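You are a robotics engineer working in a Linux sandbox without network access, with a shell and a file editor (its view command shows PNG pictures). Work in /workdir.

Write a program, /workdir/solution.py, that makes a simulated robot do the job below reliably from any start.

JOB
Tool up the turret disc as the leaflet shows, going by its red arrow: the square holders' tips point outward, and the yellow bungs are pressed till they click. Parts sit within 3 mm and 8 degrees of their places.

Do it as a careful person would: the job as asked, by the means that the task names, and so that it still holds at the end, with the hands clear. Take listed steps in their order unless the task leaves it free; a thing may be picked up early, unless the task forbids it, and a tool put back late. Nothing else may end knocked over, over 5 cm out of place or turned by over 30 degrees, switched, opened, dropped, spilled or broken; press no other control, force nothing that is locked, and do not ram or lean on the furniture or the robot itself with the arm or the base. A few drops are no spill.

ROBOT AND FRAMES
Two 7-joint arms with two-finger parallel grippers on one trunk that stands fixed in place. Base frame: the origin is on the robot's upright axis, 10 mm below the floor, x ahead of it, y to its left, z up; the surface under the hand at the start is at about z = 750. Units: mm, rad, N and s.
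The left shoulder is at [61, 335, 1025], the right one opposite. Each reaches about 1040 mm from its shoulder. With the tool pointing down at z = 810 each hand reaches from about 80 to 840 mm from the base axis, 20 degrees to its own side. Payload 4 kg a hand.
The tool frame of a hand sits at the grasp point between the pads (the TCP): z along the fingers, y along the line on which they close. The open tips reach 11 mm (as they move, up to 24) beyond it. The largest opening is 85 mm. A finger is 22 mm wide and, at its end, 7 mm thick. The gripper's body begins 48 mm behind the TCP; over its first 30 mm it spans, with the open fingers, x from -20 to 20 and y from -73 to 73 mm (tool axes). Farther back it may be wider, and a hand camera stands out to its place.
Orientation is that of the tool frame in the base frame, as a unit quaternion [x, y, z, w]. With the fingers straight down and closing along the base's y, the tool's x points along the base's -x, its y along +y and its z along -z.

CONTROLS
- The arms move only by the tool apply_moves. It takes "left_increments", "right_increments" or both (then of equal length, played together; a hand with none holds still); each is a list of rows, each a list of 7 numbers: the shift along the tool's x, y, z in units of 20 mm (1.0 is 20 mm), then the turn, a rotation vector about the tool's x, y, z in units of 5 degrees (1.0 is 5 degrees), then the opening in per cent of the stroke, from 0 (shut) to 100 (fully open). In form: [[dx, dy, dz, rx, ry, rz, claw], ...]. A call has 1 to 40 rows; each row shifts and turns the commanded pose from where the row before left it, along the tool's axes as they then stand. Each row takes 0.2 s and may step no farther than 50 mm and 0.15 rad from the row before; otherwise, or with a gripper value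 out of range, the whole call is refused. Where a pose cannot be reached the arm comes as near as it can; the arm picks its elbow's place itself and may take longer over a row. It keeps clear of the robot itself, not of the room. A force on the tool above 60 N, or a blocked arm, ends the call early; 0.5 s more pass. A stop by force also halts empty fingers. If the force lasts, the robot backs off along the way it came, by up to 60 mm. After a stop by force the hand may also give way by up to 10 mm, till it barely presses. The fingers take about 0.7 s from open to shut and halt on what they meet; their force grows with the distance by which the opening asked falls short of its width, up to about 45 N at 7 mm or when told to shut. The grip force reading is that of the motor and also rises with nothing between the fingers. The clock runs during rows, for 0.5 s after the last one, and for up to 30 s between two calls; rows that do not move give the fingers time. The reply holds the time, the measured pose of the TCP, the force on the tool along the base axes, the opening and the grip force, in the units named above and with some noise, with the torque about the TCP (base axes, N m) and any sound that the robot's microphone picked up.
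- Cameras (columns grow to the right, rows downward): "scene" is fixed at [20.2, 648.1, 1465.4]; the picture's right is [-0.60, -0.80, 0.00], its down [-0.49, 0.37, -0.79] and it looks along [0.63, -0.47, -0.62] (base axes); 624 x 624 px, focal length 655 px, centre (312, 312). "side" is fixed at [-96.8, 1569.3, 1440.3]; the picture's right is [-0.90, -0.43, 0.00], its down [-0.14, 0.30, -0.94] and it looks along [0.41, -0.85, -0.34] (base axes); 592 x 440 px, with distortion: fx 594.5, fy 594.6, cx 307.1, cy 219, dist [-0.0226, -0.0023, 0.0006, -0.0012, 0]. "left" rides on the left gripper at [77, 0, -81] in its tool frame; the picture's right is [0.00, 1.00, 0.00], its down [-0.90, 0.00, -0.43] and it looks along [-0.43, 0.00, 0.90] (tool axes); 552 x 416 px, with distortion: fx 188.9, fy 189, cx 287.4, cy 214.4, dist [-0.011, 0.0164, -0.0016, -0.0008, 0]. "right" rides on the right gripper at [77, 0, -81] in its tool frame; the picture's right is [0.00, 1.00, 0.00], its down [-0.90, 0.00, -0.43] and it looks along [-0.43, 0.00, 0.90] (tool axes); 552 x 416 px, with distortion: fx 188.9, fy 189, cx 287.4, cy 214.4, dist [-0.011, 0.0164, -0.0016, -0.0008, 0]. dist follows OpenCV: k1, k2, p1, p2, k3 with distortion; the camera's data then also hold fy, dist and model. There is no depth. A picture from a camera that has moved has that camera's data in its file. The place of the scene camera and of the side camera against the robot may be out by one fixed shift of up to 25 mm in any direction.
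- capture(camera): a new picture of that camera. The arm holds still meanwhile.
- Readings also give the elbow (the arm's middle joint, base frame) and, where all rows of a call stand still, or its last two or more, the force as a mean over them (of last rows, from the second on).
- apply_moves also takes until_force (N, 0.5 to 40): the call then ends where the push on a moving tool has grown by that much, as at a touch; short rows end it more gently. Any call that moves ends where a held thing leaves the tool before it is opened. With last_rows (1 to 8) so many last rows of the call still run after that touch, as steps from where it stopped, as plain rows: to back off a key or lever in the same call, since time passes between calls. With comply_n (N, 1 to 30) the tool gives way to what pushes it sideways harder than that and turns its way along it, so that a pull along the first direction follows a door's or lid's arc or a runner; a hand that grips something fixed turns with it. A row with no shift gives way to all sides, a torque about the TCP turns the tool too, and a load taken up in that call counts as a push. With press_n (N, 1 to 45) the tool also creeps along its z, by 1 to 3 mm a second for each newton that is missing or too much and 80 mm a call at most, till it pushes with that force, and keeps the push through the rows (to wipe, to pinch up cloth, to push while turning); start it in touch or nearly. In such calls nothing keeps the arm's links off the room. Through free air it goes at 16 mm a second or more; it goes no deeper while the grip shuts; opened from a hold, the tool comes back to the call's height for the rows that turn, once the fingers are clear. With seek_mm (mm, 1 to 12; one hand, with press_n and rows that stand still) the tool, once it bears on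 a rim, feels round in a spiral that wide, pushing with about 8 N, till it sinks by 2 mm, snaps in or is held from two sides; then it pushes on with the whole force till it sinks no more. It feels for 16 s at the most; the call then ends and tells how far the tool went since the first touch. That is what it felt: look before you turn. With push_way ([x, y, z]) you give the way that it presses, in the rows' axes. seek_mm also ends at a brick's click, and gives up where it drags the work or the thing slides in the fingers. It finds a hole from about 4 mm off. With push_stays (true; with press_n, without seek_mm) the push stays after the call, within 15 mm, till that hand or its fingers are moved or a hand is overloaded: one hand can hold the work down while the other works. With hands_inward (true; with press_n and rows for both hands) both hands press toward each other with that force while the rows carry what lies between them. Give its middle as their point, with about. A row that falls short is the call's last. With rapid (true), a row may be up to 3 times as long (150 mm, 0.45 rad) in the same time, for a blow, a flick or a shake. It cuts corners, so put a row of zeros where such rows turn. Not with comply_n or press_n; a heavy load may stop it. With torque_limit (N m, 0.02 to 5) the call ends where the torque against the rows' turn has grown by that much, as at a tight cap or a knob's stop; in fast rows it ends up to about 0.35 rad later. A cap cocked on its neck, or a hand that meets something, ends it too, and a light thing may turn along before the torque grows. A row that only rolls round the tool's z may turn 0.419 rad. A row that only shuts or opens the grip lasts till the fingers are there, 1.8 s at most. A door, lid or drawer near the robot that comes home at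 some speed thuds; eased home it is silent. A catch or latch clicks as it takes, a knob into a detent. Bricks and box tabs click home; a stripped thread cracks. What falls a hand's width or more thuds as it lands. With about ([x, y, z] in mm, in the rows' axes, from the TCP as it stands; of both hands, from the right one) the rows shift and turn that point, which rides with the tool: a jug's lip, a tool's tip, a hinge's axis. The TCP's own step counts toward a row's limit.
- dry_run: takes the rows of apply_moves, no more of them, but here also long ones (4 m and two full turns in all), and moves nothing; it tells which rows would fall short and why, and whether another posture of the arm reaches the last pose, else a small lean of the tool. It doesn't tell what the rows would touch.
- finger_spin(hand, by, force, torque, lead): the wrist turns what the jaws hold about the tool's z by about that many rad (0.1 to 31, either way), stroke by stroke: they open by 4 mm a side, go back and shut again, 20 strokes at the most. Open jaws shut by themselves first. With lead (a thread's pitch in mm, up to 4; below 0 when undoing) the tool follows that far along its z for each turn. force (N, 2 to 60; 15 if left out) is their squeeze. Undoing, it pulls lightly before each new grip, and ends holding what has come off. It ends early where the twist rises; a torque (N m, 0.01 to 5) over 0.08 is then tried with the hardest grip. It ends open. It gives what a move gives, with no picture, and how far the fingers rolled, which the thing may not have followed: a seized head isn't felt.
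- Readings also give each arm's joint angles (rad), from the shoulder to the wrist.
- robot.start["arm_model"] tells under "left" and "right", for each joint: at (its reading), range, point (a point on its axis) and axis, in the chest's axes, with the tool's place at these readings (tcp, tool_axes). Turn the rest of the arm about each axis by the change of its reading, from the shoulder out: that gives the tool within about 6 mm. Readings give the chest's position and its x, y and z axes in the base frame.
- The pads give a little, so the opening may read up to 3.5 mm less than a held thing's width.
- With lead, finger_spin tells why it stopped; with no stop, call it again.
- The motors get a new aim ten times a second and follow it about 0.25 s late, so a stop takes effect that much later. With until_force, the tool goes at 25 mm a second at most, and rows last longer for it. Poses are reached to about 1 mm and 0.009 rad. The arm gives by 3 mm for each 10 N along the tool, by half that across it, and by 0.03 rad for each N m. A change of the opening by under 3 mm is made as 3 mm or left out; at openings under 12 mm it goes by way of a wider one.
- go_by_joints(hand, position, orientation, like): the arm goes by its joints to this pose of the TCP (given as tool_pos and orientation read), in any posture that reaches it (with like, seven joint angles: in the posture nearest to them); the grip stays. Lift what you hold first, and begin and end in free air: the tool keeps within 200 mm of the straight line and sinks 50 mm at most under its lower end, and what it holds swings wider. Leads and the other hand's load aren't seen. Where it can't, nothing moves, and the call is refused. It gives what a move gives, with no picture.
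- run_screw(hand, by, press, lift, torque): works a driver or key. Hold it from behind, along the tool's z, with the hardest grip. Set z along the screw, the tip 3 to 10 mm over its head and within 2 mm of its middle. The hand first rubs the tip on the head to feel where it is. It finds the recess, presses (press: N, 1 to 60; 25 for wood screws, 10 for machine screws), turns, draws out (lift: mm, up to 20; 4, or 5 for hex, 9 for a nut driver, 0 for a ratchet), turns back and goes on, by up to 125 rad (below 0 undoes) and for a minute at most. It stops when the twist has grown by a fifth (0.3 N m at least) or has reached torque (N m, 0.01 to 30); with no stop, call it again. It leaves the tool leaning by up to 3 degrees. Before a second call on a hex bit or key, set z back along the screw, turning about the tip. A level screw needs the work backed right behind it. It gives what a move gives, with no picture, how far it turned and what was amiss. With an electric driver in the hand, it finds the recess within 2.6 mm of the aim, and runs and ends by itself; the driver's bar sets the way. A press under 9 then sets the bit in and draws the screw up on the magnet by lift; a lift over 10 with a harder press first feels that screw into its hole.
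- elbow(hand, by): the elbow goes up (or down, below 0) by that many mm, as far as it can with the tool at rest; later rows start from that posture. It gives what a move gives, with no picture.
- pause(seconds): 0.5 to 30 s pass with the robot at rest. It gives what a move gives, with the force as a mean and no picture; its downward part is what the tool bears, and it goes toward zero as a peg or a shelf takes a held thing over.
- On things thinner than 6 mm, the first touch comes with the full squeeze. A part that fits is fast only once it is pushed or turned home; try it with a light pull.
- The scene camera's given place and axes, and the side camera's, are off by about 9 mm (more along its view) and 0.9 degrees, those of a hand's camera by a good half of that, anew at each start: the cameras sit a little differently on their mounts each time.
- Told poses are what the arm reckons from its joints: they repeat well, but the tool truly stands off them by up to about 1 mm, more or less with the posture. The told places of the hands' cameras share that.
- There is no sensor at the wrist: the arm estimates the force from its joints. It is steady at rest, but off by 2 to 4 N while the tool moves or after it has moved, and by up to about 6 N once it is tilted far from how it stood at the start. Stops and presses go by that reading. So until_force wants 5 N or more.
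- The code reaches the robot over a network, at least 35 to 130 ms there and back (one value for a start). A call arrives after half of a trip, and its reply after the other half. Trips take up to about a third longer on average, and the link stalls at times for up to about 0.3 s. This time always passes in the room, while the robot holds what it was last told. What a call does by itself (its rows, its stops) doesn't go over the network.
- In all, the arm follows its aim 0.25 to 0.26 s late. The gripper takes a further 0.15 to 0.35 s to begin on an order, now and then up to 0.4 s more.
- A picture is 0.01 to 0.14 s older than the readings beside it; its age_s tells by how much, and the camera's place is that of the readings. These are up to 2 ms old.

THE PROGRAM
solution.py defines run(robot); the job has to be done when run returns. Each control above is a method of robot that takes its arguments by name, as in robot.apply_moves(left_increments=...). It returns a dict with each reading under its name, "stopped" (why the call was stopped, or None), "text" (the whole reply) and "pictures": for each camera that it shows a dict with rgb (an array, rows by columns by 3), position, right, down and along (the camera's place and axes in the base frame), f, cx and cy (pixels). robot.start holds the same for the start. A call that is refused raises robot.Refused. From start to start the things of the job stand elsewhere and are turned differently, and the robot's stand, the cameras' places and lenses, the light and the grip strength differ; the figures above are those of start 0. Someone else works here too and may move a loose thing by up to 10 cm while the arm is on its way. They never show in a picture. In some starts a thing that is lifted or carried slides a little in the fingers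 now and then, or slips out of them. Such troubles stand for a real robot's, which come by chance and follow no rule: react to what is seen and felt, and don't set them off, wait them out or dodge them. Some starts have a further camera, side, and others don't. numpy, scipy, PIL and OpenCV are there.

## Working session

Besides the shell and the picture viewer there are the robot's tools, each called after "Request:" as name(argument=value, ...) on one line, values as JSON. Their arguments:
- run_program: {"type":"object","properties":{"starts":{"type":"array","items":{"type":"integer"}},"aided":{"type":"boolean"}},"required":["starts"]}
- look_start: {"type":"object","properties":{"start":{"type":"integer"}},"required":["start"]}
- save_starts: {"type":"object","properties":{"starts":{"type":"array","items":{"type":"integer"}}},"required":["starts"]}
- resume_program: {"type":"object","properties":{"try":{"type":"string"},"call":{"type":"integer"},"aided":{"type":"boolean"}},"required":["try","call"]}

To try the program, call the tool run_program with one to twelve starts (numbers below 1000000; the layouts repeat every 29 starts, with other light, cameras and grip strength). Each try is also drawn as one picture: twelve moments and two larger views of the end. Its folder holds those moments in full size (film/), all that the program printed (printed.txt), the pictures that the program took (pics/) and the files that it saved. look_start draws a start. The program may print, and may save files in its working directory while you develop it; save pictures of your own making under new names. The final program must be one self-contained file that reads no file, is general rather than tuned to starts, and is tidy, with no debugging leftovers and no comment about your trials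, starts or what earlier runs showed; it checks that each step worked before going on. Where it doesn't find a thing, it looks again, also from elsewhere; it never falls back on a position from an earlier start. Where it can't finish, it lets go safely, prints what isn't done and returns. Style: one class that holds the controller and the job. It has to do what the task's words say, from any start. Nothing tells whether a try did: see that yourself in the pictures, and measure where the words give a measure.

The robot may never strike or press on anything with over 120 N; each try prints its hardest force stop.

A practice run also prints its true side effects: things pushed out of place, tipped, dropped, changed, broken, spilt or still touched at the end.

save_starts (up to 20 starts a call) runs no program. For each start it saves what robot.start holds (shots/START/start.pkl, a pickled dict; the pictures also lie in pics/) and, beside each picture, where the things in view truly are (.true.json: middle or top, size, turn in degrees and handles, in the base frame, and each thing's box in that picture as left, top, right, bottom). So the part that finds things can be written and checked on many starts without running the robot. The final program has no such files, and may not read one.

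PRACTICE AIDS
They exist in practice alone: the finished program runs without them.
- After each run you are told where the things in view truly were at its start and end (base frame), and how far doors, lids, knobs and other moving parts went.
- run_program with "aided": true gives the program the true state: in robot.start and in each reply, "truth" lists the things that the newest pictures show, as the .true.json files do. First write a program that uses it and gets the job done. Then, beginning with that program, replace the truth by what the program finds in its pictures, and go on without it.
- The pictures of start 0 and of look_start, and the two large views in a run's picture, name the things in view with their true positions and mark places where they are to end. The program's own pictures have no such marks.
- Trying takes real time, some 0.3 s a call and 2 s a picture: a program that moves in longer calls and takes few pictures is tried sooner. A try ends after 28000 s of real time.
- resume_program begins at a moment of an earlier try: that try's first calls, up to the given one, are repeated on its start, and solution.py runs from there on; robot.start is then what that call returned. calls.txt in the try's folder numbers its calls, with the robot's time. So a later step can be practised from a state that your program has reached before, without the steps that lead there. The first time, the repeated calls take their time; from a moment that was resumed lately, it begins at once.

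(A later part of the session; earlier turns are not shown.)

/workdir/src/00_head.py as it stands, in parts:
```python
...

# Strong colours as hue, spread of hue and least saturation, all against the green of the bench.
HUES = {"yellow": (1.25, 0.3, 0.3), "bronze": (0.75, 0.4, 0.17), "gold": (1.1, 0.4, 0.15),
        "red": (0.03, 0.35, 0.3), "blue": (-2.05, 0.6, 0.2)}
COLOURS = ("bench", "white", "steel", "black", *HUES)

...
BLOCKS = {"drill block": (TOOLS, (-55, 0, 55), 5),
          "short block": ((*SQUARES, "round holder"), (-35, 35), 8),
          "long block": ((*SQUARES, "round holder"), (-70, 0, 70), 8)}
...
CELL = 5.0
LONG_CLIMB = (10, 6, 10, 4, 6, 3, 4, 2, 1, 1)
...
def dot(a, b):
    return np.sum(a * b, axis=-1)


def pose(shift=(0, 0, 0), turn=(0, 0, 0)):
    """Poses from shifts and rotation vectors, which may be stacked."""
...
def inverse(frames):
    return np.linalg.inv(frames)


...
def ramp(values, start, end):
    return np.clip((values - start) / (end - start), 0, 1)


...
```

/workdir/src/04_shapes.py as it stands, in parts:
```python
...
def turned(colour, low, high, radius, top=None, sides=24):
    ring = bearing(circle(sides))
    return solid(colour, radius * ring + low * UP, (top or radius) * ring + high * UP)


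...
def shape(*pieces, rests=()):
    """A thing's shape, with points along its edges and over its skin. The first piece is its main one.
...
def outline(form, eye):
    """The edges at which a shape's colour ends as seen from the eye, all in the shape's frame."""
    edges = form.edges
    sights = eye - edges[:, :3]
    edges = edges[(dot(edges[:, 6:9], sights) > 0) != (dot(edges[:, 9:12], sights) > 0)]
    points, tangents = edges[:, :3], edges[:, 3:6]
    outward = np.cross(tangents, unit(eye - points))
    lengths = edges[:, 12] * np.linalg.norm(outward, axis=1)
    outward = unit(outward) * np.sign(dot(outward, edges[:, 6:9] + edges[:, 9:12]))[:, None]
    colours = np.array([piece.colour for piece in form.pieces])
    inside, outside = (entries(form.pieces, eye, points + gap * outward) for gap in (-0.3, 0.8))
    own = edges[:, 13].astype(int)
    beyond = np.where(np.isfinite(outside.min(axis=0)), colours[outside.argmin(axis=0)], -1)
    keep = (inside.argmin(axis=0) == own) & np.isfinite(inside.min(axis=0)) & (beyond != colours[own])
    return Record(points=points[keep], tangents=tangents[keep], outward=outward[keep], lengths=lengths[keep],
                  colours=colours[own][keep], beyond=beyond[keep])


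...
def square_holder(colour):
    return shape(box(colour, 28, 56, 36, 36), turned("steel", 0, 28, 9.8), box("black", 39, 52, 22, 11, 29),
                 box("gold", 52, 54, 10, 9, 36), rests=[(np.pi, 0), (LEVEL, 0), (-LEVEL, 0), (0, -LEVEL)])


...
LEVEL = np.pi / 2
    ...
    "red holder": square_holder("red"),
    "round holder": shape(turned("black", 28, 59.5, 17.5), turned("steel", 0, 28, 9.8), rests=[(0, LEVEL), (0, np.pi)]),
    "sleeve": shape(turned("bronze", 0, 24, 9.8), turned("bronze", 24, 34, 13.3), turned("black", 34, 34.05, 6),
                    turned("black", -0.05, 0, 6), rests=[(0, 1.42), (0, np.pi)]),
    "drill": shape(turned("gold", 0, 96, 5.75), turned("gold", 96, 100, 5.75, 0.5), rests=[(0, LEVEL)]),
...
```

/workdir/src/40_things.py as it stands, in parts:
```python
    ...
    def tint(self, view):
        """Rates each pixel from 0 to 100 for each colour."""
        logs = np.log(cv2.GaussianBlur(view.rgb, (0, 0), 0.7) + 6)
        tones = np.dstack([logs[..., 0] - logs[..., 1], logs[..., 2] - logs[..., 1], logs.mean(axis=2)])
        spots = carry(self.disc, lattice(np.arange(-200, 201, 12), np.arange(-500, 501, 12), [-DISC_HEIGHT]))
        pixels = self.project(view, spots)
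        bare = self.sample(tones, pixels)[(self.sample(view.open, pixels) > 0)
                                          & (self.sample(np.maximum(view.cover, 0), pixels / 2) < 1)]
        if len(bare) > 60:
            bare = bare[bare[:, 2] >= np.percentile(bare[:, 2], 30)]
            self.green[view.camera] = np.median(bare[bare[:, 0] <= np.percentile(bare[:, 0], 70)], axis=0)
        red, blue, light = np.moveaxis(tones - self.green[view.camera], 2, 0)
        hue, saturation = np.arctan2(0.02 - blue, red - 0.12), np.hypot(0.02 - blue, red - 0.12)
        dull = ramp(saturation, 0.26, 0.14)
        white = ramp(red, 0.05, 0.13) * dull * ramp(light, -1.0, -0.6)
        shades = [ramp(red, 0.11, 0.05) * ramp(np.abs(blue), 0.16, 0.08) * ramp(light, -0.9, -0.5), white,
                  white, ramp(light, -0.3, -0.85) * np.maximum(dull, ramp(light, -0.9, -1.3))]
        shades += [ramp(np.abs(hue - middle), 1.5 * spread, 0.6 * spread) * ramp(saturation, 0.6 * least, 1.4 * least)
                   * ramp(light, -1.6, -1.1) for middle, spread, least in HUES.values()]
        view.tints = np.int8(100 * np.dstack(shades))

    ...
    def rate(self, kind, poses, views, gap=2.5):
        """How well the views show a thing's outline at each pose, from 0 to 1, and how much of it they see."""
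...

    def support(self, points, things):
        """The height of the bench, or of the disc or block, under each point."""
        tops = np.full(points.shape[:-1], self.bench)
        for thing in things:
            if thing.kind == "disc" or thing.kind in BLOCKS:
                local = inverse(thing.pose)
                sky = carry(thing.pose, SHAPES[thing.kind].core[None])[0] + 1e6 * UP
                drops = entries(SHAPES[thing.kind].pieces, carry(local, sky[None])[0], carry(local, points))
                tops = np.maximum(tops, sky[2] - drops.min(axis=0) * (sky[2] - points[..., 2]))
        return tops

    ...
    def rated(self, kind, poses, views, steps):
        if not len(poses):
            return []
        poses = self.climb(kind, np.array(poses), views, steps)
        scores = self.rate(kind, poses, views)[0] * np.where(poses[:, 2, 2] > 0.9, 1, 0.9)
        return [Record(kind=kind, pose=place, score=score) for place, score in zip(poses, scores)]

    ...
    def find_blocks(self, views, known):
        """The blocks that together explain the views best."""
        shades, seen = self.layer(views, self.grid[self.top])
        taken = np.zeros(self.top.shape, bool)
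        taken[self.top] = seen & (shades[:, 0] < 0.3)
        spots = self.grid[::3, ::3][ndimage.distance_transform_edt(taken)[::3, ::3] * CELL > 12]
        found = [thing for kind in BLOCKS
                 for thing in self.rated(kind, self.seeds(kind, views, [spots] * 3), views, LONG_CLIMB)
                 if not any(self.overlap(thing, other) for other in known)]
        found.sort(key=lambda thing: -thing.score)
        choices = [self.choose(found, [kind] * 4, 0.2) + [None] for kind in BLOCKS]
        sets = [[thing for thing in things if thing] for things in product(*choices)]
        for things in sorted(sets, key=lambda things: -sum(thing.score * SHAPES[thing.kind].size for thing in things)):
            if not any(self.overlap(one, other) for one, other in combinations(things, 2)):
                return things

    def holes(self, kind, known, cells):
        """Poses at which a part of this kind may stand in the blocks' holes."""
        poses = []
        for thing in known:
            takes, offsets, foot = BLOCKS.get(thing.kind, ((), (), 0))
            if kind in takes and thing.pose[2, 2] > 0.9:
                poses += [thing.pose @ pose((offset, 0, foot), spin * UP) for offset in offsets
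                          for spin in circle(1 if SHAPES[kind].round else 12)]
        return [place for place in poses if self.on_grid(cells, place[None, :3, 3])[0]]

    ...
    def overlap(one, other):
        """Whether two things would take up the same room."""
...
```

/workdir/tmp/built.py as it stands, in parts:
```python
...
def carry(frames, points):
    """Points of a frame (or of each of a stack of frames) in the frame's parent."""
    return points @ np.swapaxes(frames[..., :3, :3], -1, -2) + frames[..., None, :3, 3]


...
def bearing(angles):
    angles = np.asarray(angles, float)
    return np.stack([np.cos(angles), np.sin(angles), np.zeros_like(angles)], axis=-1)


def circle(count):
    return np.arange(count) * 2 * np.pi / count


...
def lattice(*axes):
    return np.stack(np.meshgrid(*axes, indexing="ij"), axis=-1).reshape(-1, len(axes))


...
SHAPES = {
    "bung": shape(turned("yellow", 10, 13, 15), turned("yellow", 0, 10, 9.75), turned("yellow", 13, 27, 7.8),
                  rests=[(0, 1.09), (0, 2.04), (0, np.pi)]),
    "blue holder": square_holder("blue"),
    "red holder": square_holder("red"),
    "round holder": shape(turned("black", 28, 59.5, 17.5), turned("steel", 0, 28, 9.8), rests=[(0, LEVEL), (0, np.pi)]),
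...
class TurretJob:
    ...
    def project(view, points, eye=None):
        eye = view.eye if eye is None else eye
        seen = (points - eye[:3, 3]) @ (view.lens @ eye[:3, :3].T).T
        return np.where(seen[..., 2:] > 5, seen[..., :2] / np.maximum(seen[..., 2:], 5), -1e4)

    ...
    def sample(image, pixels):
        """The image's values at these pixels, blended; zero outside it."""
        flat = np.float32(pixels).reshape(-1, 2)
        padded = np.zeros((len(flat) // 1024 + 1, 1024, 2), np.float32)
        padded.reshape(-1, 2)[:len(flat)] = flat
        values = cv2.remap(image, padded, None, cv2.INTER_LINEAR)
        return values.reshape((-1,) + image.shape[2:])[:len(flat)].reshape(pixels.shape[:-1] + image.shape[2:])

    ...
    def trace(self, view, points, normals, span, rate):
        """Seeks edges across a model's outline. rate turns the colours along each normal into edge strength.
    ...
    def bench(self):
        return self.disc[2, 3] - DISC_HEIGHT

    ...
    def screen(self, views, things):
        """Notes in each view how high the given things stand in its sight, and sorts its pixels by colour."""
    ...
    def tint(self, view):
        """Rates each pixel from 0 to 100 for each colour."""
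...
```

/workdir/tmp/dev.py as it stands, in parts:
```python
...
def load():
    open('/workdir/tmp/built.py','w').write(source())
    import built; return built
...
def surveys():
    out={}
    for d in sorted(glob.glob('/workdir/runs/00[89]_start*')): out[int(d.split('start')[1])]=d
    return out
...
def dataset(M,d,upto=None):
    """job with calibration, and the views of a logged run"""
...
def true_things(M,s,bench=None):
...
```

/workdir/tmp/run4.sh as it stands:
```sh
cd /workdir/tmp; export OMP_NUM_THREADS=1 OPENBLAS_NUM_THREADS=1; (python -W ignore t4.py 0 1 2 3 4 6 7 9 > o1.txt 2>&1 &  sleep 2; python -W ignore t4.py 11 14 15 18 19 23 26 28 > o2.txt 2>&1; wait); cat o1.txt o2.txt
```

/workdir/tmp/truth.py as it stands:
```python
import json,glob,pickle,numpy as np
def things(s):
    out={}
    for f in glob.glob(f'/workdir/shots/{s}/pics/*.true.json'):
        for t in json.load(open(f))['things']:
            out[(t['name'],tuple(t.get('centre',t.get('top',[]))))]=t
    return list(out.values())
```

View /workdir/tmp/a.png

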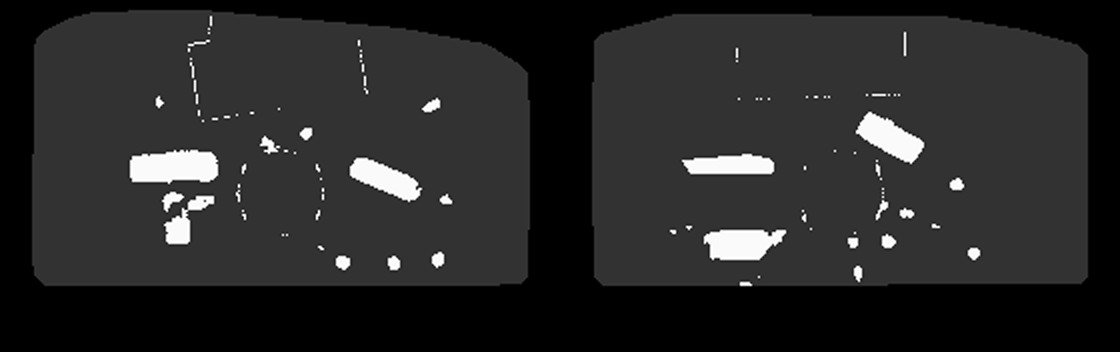

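```bash
cd /workdir/tmp && cat > t6.py <<'E'
import dev,numpy as np,cv2
M=dev.load(); R=M.Record
for s,d in dev.surveys().items():
    job,views=dev.dataset(M,d); job.screen(views,[])
    T=[(k,P) for k,P,t in dev.true_things(M,s) if P is not None and 'block' in k]
    rows={}
    for v in views:
        lg=np.log(cv2.GaussianBlur(v.rgb,(0,0),0.7)+6); F=np.dstack([lg[...,0]-lg[...,1],lg[...,2]-lg[...,1],lg.mean(2)])
        def at(P,pts):
            px=job.project(v,M.carry(P,pts)); f=job.sample(F,px)[job.sample(v.open,px)>0]
            return np.median(f,0) if len(f)>10 else np.full(3,np.nan)
        job.screen([v],[R(kind='disc',pose=job.disc)]); job.tint(v)
        fing=np.median(F[330:400,230:330].reshape(-1,3),0)
        blk=np.nanmedian([at(P,M.lattice(np.arange(-60,61,10),[-18,18],[M.SHAPES[k].height])) for k,P in T]+[np.full(3,np.nan)],0)
        rows.setdefault(v.camera,[]).append([job.green[v.camera],fing,at(job.disc,M.bearing(M.circle(30))*56+[0,0,5]),blk])
    for c,r in rows.items():
        m=np.nanmedian(r,0); sd=np.nanstd(r,0)
        print(s,c[0],'bench',m[0],sd[0],'finger',m[1,:2],'oct',m[2,:2],'block',m[3],sd[3,:2])
E
python -W ignore t6.py
```

```text
1 r bench [-0.28 -0.17  4.98] [0.02 0.02 0.09] finger [-0.02 -0.09] oct [-0.06  0.01] block [-0.01 -0.13  5.25] [0.   0.01]
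1 l bench [-0.15 -0.21  4.92] [0.01 0.02 0.06] finger [ 0.07 -0.12] oct [ 0.03 -0.04] block [ 0.08 -0.16  5.23] [0. 0.]
11 l bench [-0.13 -0.18  4.92] [0.02 0.01 0.04] finger [ 0.06 -0.05] oct [0.03 0.02] block [ 0.06 -0.06  4.78] [0.   0.01]
2 r bench [-0.15 -0.16  4.87] [0.01 0.02 0.07] finger [ 0.08 -0.06] oct [0.03 0.02] block [ 0.1  -0.05  5.19] [0.04 0.01]
3 l bench [-0.08 -0.09  4.97] [0.01 0.   0.06] finger [ 0.06 -0.06] oct [0.03 0.01] block [ 0.09 -0.07  5.34] [0.02 0.01]
3 r bench [-0.1  -0.09  5.06] [0.01 0.   0.05] finger [ 0.07 -0.06] oct [0.03 0.01] block [ 0.05 -0.06  5.52] [0.03 0.02]
4 r bench [-0.14 -0.05  4.84] [0.01 0.   0.05] finger [ 0.04 -0.01] oct [0.   0.06] block [ 0.06 -0.02  5.07] [0.   0.01]
4 l bench [-0.16 -0.1   4.86] [0.01 0.01 0.05] finger [ 0.04 -0.03] oct [-0.    0.04] block [ 0.07 -0.06  5.21] [0.01 0.01]
6 l bench [-0.18 -0.02  4.78] [0.01 0.01 0.07] finger [-0.01  0.  ] oct [-0.03  0.08] block [ 0.01 -0.01  5.1 ] [0.02 0.02]
6 r bench [-0.2  -0.14  4.76] [0.01 0.01 0.05] finger [-0.01 -0.07] oct [-0.04 -0.  ] block [ 0.02 -0.06  4.7 ] [0.03 0.08]
0 l bench [-0.17 -0.16  4.94] [0.01 0.02 0.08] finger [ 0.04 -0.1 ] oct [-0.   -0.01] block [ 0.06 -0.11  4.91] [0.09 0.  ]
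0 r bench [-0.14 -0.2   4.93] [0.   0.   0.06] finger [ 0.06 -0.13] oct [ 0.04 -0.03] block [ 0.09 -0.15  5.07] [0. 0.]
14 l bench [-0.17 -0.17  5.01] [0.01 0.01 0.05] finger [ 0.05 -0.03] oct [0.02 0.05] block [ 0.06 -0.07  4.55] [0.   0.01]
14 r bench [-0.18 -0.24  5.07] [0.01 0.01 0.06] finger [ 0.07 -0.08] oct [0.02 0.  ] block [ 0.08 -0.11  4.36] [0. 0.]
15 r bench [-0.12 -0.1   4.83] [0.01 0.01 0.05] finger [ 0.1  -0.06] oct [0.05 0.  ] block [ 0.1  -0.08  5.19] [0.   0.01]
18 r bench [-0.17 -0.2   4.73] [0.01 0.   0.05] finger [ 0.02 -0.17] oct [-0.02 -0.08] block [ 0.03 -0.19  4.95] [0.02 0.06]
18 l bench [-0.11 -0.15  4.88] [0.01 0.01 0.05] finger [ 0.07 -0.12] oct [ 0.02 -0.03] block [ 0.08 -0.14  5.04] [0.01 0.03]
19 l bench [-0.04 -0.14  4.67] [0.01 0.01 0.05] finger [ 0.11 -0.09] oct [ 0.07 -0.02] block [ 0.12 -0.09  5.32] [0.   0.01]
19 r bench [-0.11 -0.22  4.92] [0.01 0.01 0.04] finger [ 0.05 -0.14] oct [ 0.   -0.08] block [ 0.06 -0.16  5.41] [0.01 0.01]
23 l bench [-0.23 -0.17  4.59] [0.02 0.01 0.08] finger [ 0.  -0.1] oct [-0.04 -0.03] block [ 0.01 -0.15  4.9 ] [0.05 0.02]
23 r bench [-0.34 -0.1   4.91] [0.01 0.   0.06] finger [-0.08 -0.02] oct [-0.12  0.06] block [-0.07 -0.07  5.27] [0.01 0.02]
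26 r bench [-0.27 -0.29  4.59] [0.01 0.01 0.07] finger [ 0.   -0.13] oct [-0.05 -0.08] block [ 0.03 -0.15  4.97] [0.   0.01]
28 l bench [-0.13 -0.18  5.13] [0.01 0.   0.05] finger [ 0.06 -0.15] oct [ 0.02 -0.09] block [ 0.09 -0.16  5.  ] [0.01 0.01]
28 r bench [-0.13 -0.15  5.18] [0.   0.   0.04] finger [ 0.06 -0.14] oct [ 0.03 -0.07] block [ 0.09 -0.1   5.12] [0.02 0.01]
7 r bench [-0.2  -0.08  5.  ] [0.01 0.01 0.05] finger [-0.05 -0.03] oct [-0.08  0.04] block [-0.04 -0.02  5.21] [0.01 0.03]
9 r bench [-0.25 -0.21  4.71] [0.01 0.   0.04] finger [-0.04 -0.14] oct [-0.07 -0.09] block [-0.02 -0.19  4.72] [0.06 0.05]
9 l bench [-0.16 -0.2   4.71] [0.01 0.   0.03] finger [ 0.05 -0.14] oct [ 0.01 -0.08] block [ 0.07 -0.17  4.48] [0.11 0.03]
```

```bash
cd /workdir && python - <<'E'
s=open('src/40_things.py').read()
a=s.index('        red, blue, light = np.moveaxis'); b=s.index('        shades += [ramp(np.abs(hue')
s=s[:a]+'''        grey = np.median(tones[(view.open == 0) & (view.rgb.min(axis=2) > 10)], axis=0)
        red, blue = np.moveaxis(tones[..., :2] - grey[:2], 2, 0)
        green, light = self.green[view.camera][:2] - grey[:2], tones[..., 2] - self.green[view.camera][2]
        along = (red * green[0] + blue * green[1]) / (green @ green)
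        across = np.abs(red * green[1] - blue * green[0]) / np.linalg.norm(green)
        hue, saturation = np.arctan2(-0.05 - blue, red + 0.09), np.hypot(-0.05 - blue, red + 0.09)
        dull = ramp(saturation, 0.28, 0.16)
        white = ramp(along, 0.78, 0.42) * dull * ramp(light, -1.1, -0.7)
        shades = [ramp(along, 0.48, 0.76) * ramp(across, 0.16, 0.08) * ramp(light, -0.9, -0.5), white,
                  white, ramp(light, -0.3, -0.85) * np.maximum(dull, ramp(light, -0.9, -1.3))]
'''+s[b:]
s=s.replace('''        spots = self.grid[::3, ::3][ndimage.distance_transform_edt(taken)[::3, ::3] * CELL > 12]
        found = [thing for kind in BLOCKS
                 for thing in self.rated(kind, self.seeds(kind, views, [spots] * 3), views, LONG_CLIMB)
                 if not any(self.overlap(thing, other) for other in known)]
        found.sort(key=lambda thing: -thing.score)
''','''        patches, count = ndimage.label(ndimage.distance_transform_edt(taken) * CELL > 12)
        groups = [self.grid[::2, ::3][patches[::2, ::3] == patch + 1] for patch in range(count)]
        found = []
        for kind in BLOCKS:
            seeds = [seed for spots in groups for seed in self.seeds(kind, views, [spots] * 3)[:2 + len(spots) // 5]]
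            found += [thing for thing in self.rated(kind, seeds, views, LONG_CLIMB)
                      if not any(self.overlap(thing, other) for other in known)]
        found.sort(key=lambda thing: -thing.score)
''')
s=s.replace('''        scores = self.rate(kind, poses, views)[0] * np.where(poses[:, 2, 2] > 0.9, 1, 0.9)
''','''        scores, seen = self.rate(kind, poses, views)
        scores *= np.where(poses[:, 2, 2] > 0.9, 1, 0.85)
''').replace("scores, seen = self.rate(kind, poses, views)\n        scores *= np.where","scores = self.rate(kind, poses, views)[0] * np.where")
s=s.replace('''for spin in circle(1 if SHAPES[kind].round else 12)]''','''for spin in circle(1 if SHAPES[kind].round else 12)]''')
open('src/40_things.py','w').write(s)
s=open('src/00_head.py').read()
s=s.replace("all against the green of the bench.","all against the grey of the fingers.")
open('src/00_head.py','w').write(s)
E
sh tmp/run4.sh | grep -v "^[a-z].*block"
```

```text
0 4 14 t 1.5 13.8 9.2 
1 4 14 t 1.3 12.3 7.5 bung 0.55/0.16 3.8; coun 0.47/0.24 3.7
2 4 14 t 0.9 8.0 5.3 bung 0.65/0.14 3.6; drilB 0.60/0.00 3.5; ream 0.55/0.12 3.9
3 4 14 t 1.2 9.9 7.2 
4 4 14 t 1.3 9.4 7.4 
6 4 14 t 1.1 10.5 8.0 
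7 4 14 t 0.9 8.6 6.0 
9 4 14 t 1.2 11.6 8.3 
leaflet        score [0.55 0.59 0.67] rival [0. 0.] xy [nan nan] z [nan nan nan]
bung           score [0.52 0.62 0.81] rival [0.16 0.25] xy [0.7  2.18] z [-0.77  0.03  1.21]
drill          score [0.66 0.67 0.84] rival [0.17 0.34] xy [1.16 2.49] z [-0.97  0.48  0.7 ]
round holder   score [0.36 0.5  0.67] rival [0.15 0.21] xy [0.91 1.88] z [-0.02  0.78  1.47]
countersink    score [0.47 0.49 0.68] rival [0.24 0.29] xy [1.03 2.11] z [0.03 0.53 0.93]
sleeve         score [0.6  0.68 0.77] rival [0.18 0.24] xy [1.04 2.  ] z [-0.32  0.48  1.17]
blue holder    score [0.59 0.64 0.72] rival [0.12 0.25] xy [1.   1.98] z [1.03 1.53 1.93]
reamer         score [0.55 0.57 0.69] rival [0.19 0.35] xy [1.61 3.49] z [0.03 0.53 0.93]
red holder     score [0.46 0.47 0.61] rival [0.11 0.23] xy [0.63 1.22] z [1.03 1.53 1.93]
11 4 14 t 1.1 7.6 6.7 roun 0.58/0.19 0.8 !!z-29 ##
14 4 14 t 1.3 10.2 7.4 
15 4 14 t 1.0 8.9 6.3 
18 4 14 t 1.3 12.3 8.3 
19 4 14 t 1.3 10.6 8.0 
23 4 14 t 1.2 12.5 8.8 
26 4 14 t 0.9 7.2 5.3 
28 4 14 t 1.3 11.0 7.9 
leaflet        score [0.69 0.7  0.7 ] rival [0. 0.] xy [1.22 1.55] z [1.63 1.67 1.71]
sleeve         score [0.67 0.72 0.83] rival [0.13 0.33] xy [0.69 1.55] z [-0.35  0.38  1.  ]
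reamer         score [0.71 0.74 0.8 ] rival [0.17 0.4 ] xy [1.01 1.65] z [-0.29  0.42  0.86]
countersink    score [0.54 0.58 0.64] rival [0.24 0.33] xy [0.68 0.93] z [-0.29  0.43  0.86]
drill          score [0.78 0.82 0.86] rival [0.17 0.22] xy [1.14 1.74] z [-0.59  0.28  0.65]
blue holder    score [0.62 0.63 0.71] rival [0.05 0.19] xy [0.82 1.27] z [0.71 1.43 1.86]
red holder     score [0.37 0.54 0.65] rival [0.07 0.2 ] xy [0.87 1.06] z [0.71 1.43 1.86]
round holder   score [0.37 0.49 0.62] rival [0.16 0.23] xy [1.02 2.05] z [-0.06  0.61  1.3 ]
bung           score [0.5  0.67 0.86] rival [0.15 0.23] xy [0.87 1.21] z [-0.57  0.36  1.11]
```

```bash
cd /workdir && python - <<'E'
s=open('src/00_head.py').read()
s=s.replace('"black", *HUES','"black", "hole", *HUES')
open('src/00_head.py','w').write(s)
s=open('src/04_shapes.py').read()
s=s.replace('turned("steel", 0, 28, 9.8), rests=[(0, LEVEL), (0, np.pi)]),','turned("steel", 0, 28, 9.8),\n                          turned("hole", 59.5, 59.55, 10.3), rests=[(0, LEVEL), (0, np.pi)]),')
s=s.replace('turned("black", 34, 34.05, 6)','turned("hole", 34, 34.05, 6)').replace('turned("black", -0.05, 0, 6)','turned("hole", -0.05, 0, 6)')
s=s.replace("colours=colours[own][keep], beyond=beyond[keep])","colours=colours[own][keep], own=own[keep])")
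open('src/04_shapes.py','w').write(s)
s=open('src/40_things.py').read()
s=s.replace('''ramp(light, -0.9, -1.3))]
''','''ramp(light, -0.9, -1.3)),
                  ramp(light, -0.9, -1.8)]
''')
s=s.replace('''    def support(self''','''    def edges_of(self, kind, place, view, span):
        """The points of a thing's outline that find an edge in the view, with the edges' pixels and normals."""
        seen = outline(SHAPES[kind], carry(inverse(place), view.eye[None, :3, 3])[0])
        points = carry(place, seen.points)
        pixels = np.clip(self.project(view, points), 0, np.array(view.open.shape[::-1]) - 1).astype(int)
        free = view.cover[pixels[:, 1] // 2, pixels[:, 0] // 2] < points[:, 2] - 1
        if not free.any():
            return np.zeros((0, 3)), np.zeros((0, 2)), np.zeros((0, 2))
        colours = seen.colours[free, None, None]

        def rate(lines):
            slopes = ndimage.gaussian_filter1d(self.sample(view.rgb, lines), 1.2, axis=1, order=1)
            cells = np.clip(lines + 0.5, 0, np.array(view.open.shape[::-1]) - 1).astype(int)
            own = view.tints[cells[..., 1], cells[..., 0], colours[..., 0]] / 100
            falls = -ndimage.gaussian_filter1d(own, 3.0, axis=1, order=1)
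            return 0.45 * np.linalg.norm(slopes, axis=2) * np.clip(0.3 + 8 * falls, 0, 1)

        outward, tangents = seen.outward[free] @ place[:3, :3].T, seen.tangents[free] @ place[:3, :3].T
        found, pixels, across = self.trace(view, points[free], (outward, np.cross(outward, tangents)), span, rate)
        return seen.points[free][found], pixels, across

    def refine(self, kind, place, views, free, spans=(3, 2, 1.5), axes=np.eye(3)):
        """Fits a thing to the edges in the views. free holds its likely shifts and turns along the axes."""
        frame = pose(carry(place, SHAPES[kind].core[None])[0])
        frame[:3, :3] = axes
        local, change = inverse(frame) @ place, np.zeros(6)

        def changed(change):
            return frame @ pose(change[:3] * free[:3], change[3:] * free[3:]) @ local

        def misses(change):
            return np.concatenate([dot(self.project(view, carry(changed(change), points)) - pixels, across)
                                   for view, (points, pixels, across) in zip(views, edges)] + [change * 1.2])

        for span in spans:
            edges = [self.edges_of(kind, changed(change), view, span) for view in views]
            change = least_squares(misses, change, loss="soft_l1", f_scale=0.3 * span, max_nfev=10).x
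        return changed(change)

    def support(self''')
open('src/40_things.py','w').write(s)
E
cat > tmp/t7.py <<'E'
import dev,numpy as np,collections,sys
M=dev.load(); R=M.Record
S=dev.surveys(); st=collections.defaultdict(list); pe=collections.defaultdict(list)
for s in (0,3,4,9,14,18,19,23,28):
    job,views=dev.dataset(M,S[s])
    T=[(k,P) for k,P,t in dev.true_things(M,s) if P is not None]
    job.screen(views,[R(kind='disc',pose=job.disc)]+[R(kind=k,pose=P) for k,P in T if 'block' in k])
    for k,P in T:
        if 'block' in k: continue
        vs=[v for v in views if np.linalg.norm(v.eye[:3,3]-P[:3,3])<380]
        Q=job.refine(k,P,vs,np.array([3,3,0.7,0,0,0.05]))
        pe[k].append(Q[:3,3]-P[:3,3])
        for v in vs:
            pts,px,ac=job.edges_of(k,Q,v,2)
            if not len(pts): continue
            e=M.outline(M.SHAPES[k],M.carry(M.inverse(Q),v.eye[None,:3,3])[0])
            idx=np.argmin(np.linalg.norm(pts[:,None]-e.points,axis=2),axis=1)
            W=M.carry(Q,pts); o=e.outward[idx]
            scale=M.dot(job.project(v,W+o@Q[:3,:3].T)-job.project(v,W),ac)
            r=M.dot(px-job.project(v,W),ac)/scale
            for i,rr,oo,p in zip(idx,r,o,pts):
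                side=abs(e.tangents[i][2])>0.5
                st[(k,e.own[i],'side' if side else 'z%.0f'%p[2])].append((rr,oo[2],np.hypot(*oo[:2])))
for k in sorted(st):
    a=np.array(st[k])
    if len(a)<150: continue
    if k[2]=='side': print(k,len(a),'dr %.2f'%np.median(a[:,0]))
    else:
        A=a[:,1:]; w=np.ones(len(a))
        for _ in range(5): c=np.linalg.lstsq(A*w[:,None],a[:,0]*w,rcond=None)[0]; w=1/np.sqrt(1+((A@c-a[:,0])/0.4)**2)
        print(k,len(a),'dz %.2f dr %.2f'%tuple(c))
for k,v in pe.items(): print(k,np.mean(v,0),np.std(v,0))
E
cd tmp; python -W ignore t7.py
```

```text
('blue holder', np.int64(0), 'side') 1180 dr -0.40
('blue holder', np.int64(0), 'z28') 918 dz 1.03 dr -0.05
('blue holder', np.int64(0), 'z56') 1627 dz 0.30 dr -0.15
('blue holder', np.int64(1), 'z0') 274 dz -0.65 dr -0.21
('blue holder', np.int64(2), 'side') 176 dr -0.58
('blue holder', np.int64(2), 'z39') 278 dz -0.85 dr -0.19
('blue holder', np.int64(2), 'z52') 242 dz -1.73 dr -0.02
('blue holder', np.int64(3), 'z52') 391 dz -1.07 dr -0.01
('blue holder', np.int64(3), 'z54') 358 dz -1.88 dr 0.23
('bung', np.int64(0), 'side') 736 dr 0.06
('bung', np.int64(0), 'z10') 3485 dz 0.85 dr 0.22
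('bung', np.int64(0), 'z13') 3298 dz -1.04 dr 0.16
('bung', np.int64(1), 'z0') 1334 dz 1.12 dr -0.24
('bung', np.int64(2), 'z27') 1447 dz -0.82 dr 0.07
('countersink', np.int64(0), 'z55') 373 dz 0.86 dr -0.77
('countersink', np.int64(1), 'side') 1517 dr -0.16
('countersink', np.int64(1), 'z0') 567 dz -0.06 dr -0.07
('countersink', np.int64(2), 'side') 181 dr 0.02
('countersink', np.int64(2), 'z63') 868 dz -0.36 dr -0.32
('drill', np.int64(0), 'side') 3653 dr 0.01
('drill', np.int64(1), 'z96') 607 dz -0.35 dr 0.19
('reamer', np.int64(0), 'side') 639 dr -0.11
('reamer', np.int64(0), 'z110') 240 dz 0.67 dr -0.99
('reamer', np.int64(0), 'z76') 155 dz -0.08 dr -0.53
('reamer', np.int64(1), 'side') 1029 dr 0.40
('red holder', np.int64(0), 'side') 920 dr -0.32
('red holder', np.int64(0), 'z28') 405 dz 1.67 dr -0.15
('red holder', np.int64(0), 'z56') 1327 dz 0.50 dr -0.12
('red holder', np.int64(1), 'z0') 222 dz 0.21 dr 0.03
('red holder', np.int64(2), 'z39') 300 dz -0.15 dr 0.16
('red holder', np.int64(2), 'z52') 272 dz -1.31 dr -0.09
('red holder', np.int64(3), 'z52') 335 dz -0.12 dr 0.29
('red holder', np.int64(3), 'z54') 324 dz -0.81 dr -0.12
('round holder', np.int64(0), 'side') 3834 dr 0.01
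('round holder', np.int64(0), 'z28') 2565 dz 1.91 dr -0.29
('round holder', np.int64(0), 'z60') 3451 dz -0.39 dr 0.25
('round holder', np.int64(1), 'side') 207 dr 0.20
('round holder', np.int64(1), 'z0') 864 dz 0.84 dr 0.08
('round holder', np.int64(2), 'side') 278 dr -0.11
('round holder', np.int64(2), 'z60') 6727 dz -0.44 dr -0.19
('sleeve', np.int64(0), 'side') 1303 dr -0.24
('sleeve', np.int64(0), 'z0') 3681 dz 0.58 dr -0.26
('sleeve', np.int64(1), 'side') 2132 dr -0.10
('sleeve', np.int64(1), 'z24') 2385 dz -0.39 dr -0.41
('sleeve', np.int64(1), 'z34') 5385 dz -0.03 dr -0.01
('sleeve', np.int64(2), 'side') 445 dr -0.07
('sleeve', np.int64(2), 'z34') 5124 dz -0.43 dr -0.05
red holder [-0.01 -0.04 -0.16] [0.47 0.45 0.61]
blue holder [-0.38  0.24  0.56] [0.37 0.35 0.76]
round holder [-0.08  0.19 -0.77] [0.62 0.72 0.66]
sleeve [-0.17  0.28 -1.03] [0.5  0.53 0.63]
drill [-0.04  0.01 -1.29] [0.47 0.43 0.67]
countersink [-0.28  0.23 -0.22] [0.37 0.56 0.32]
reamer [ 0.39 -0.08 -1.7 ] [0.32 0.36 0.91]
bung [-0.13  0.15 -0.72] [0.56 0.35 0.58]
```

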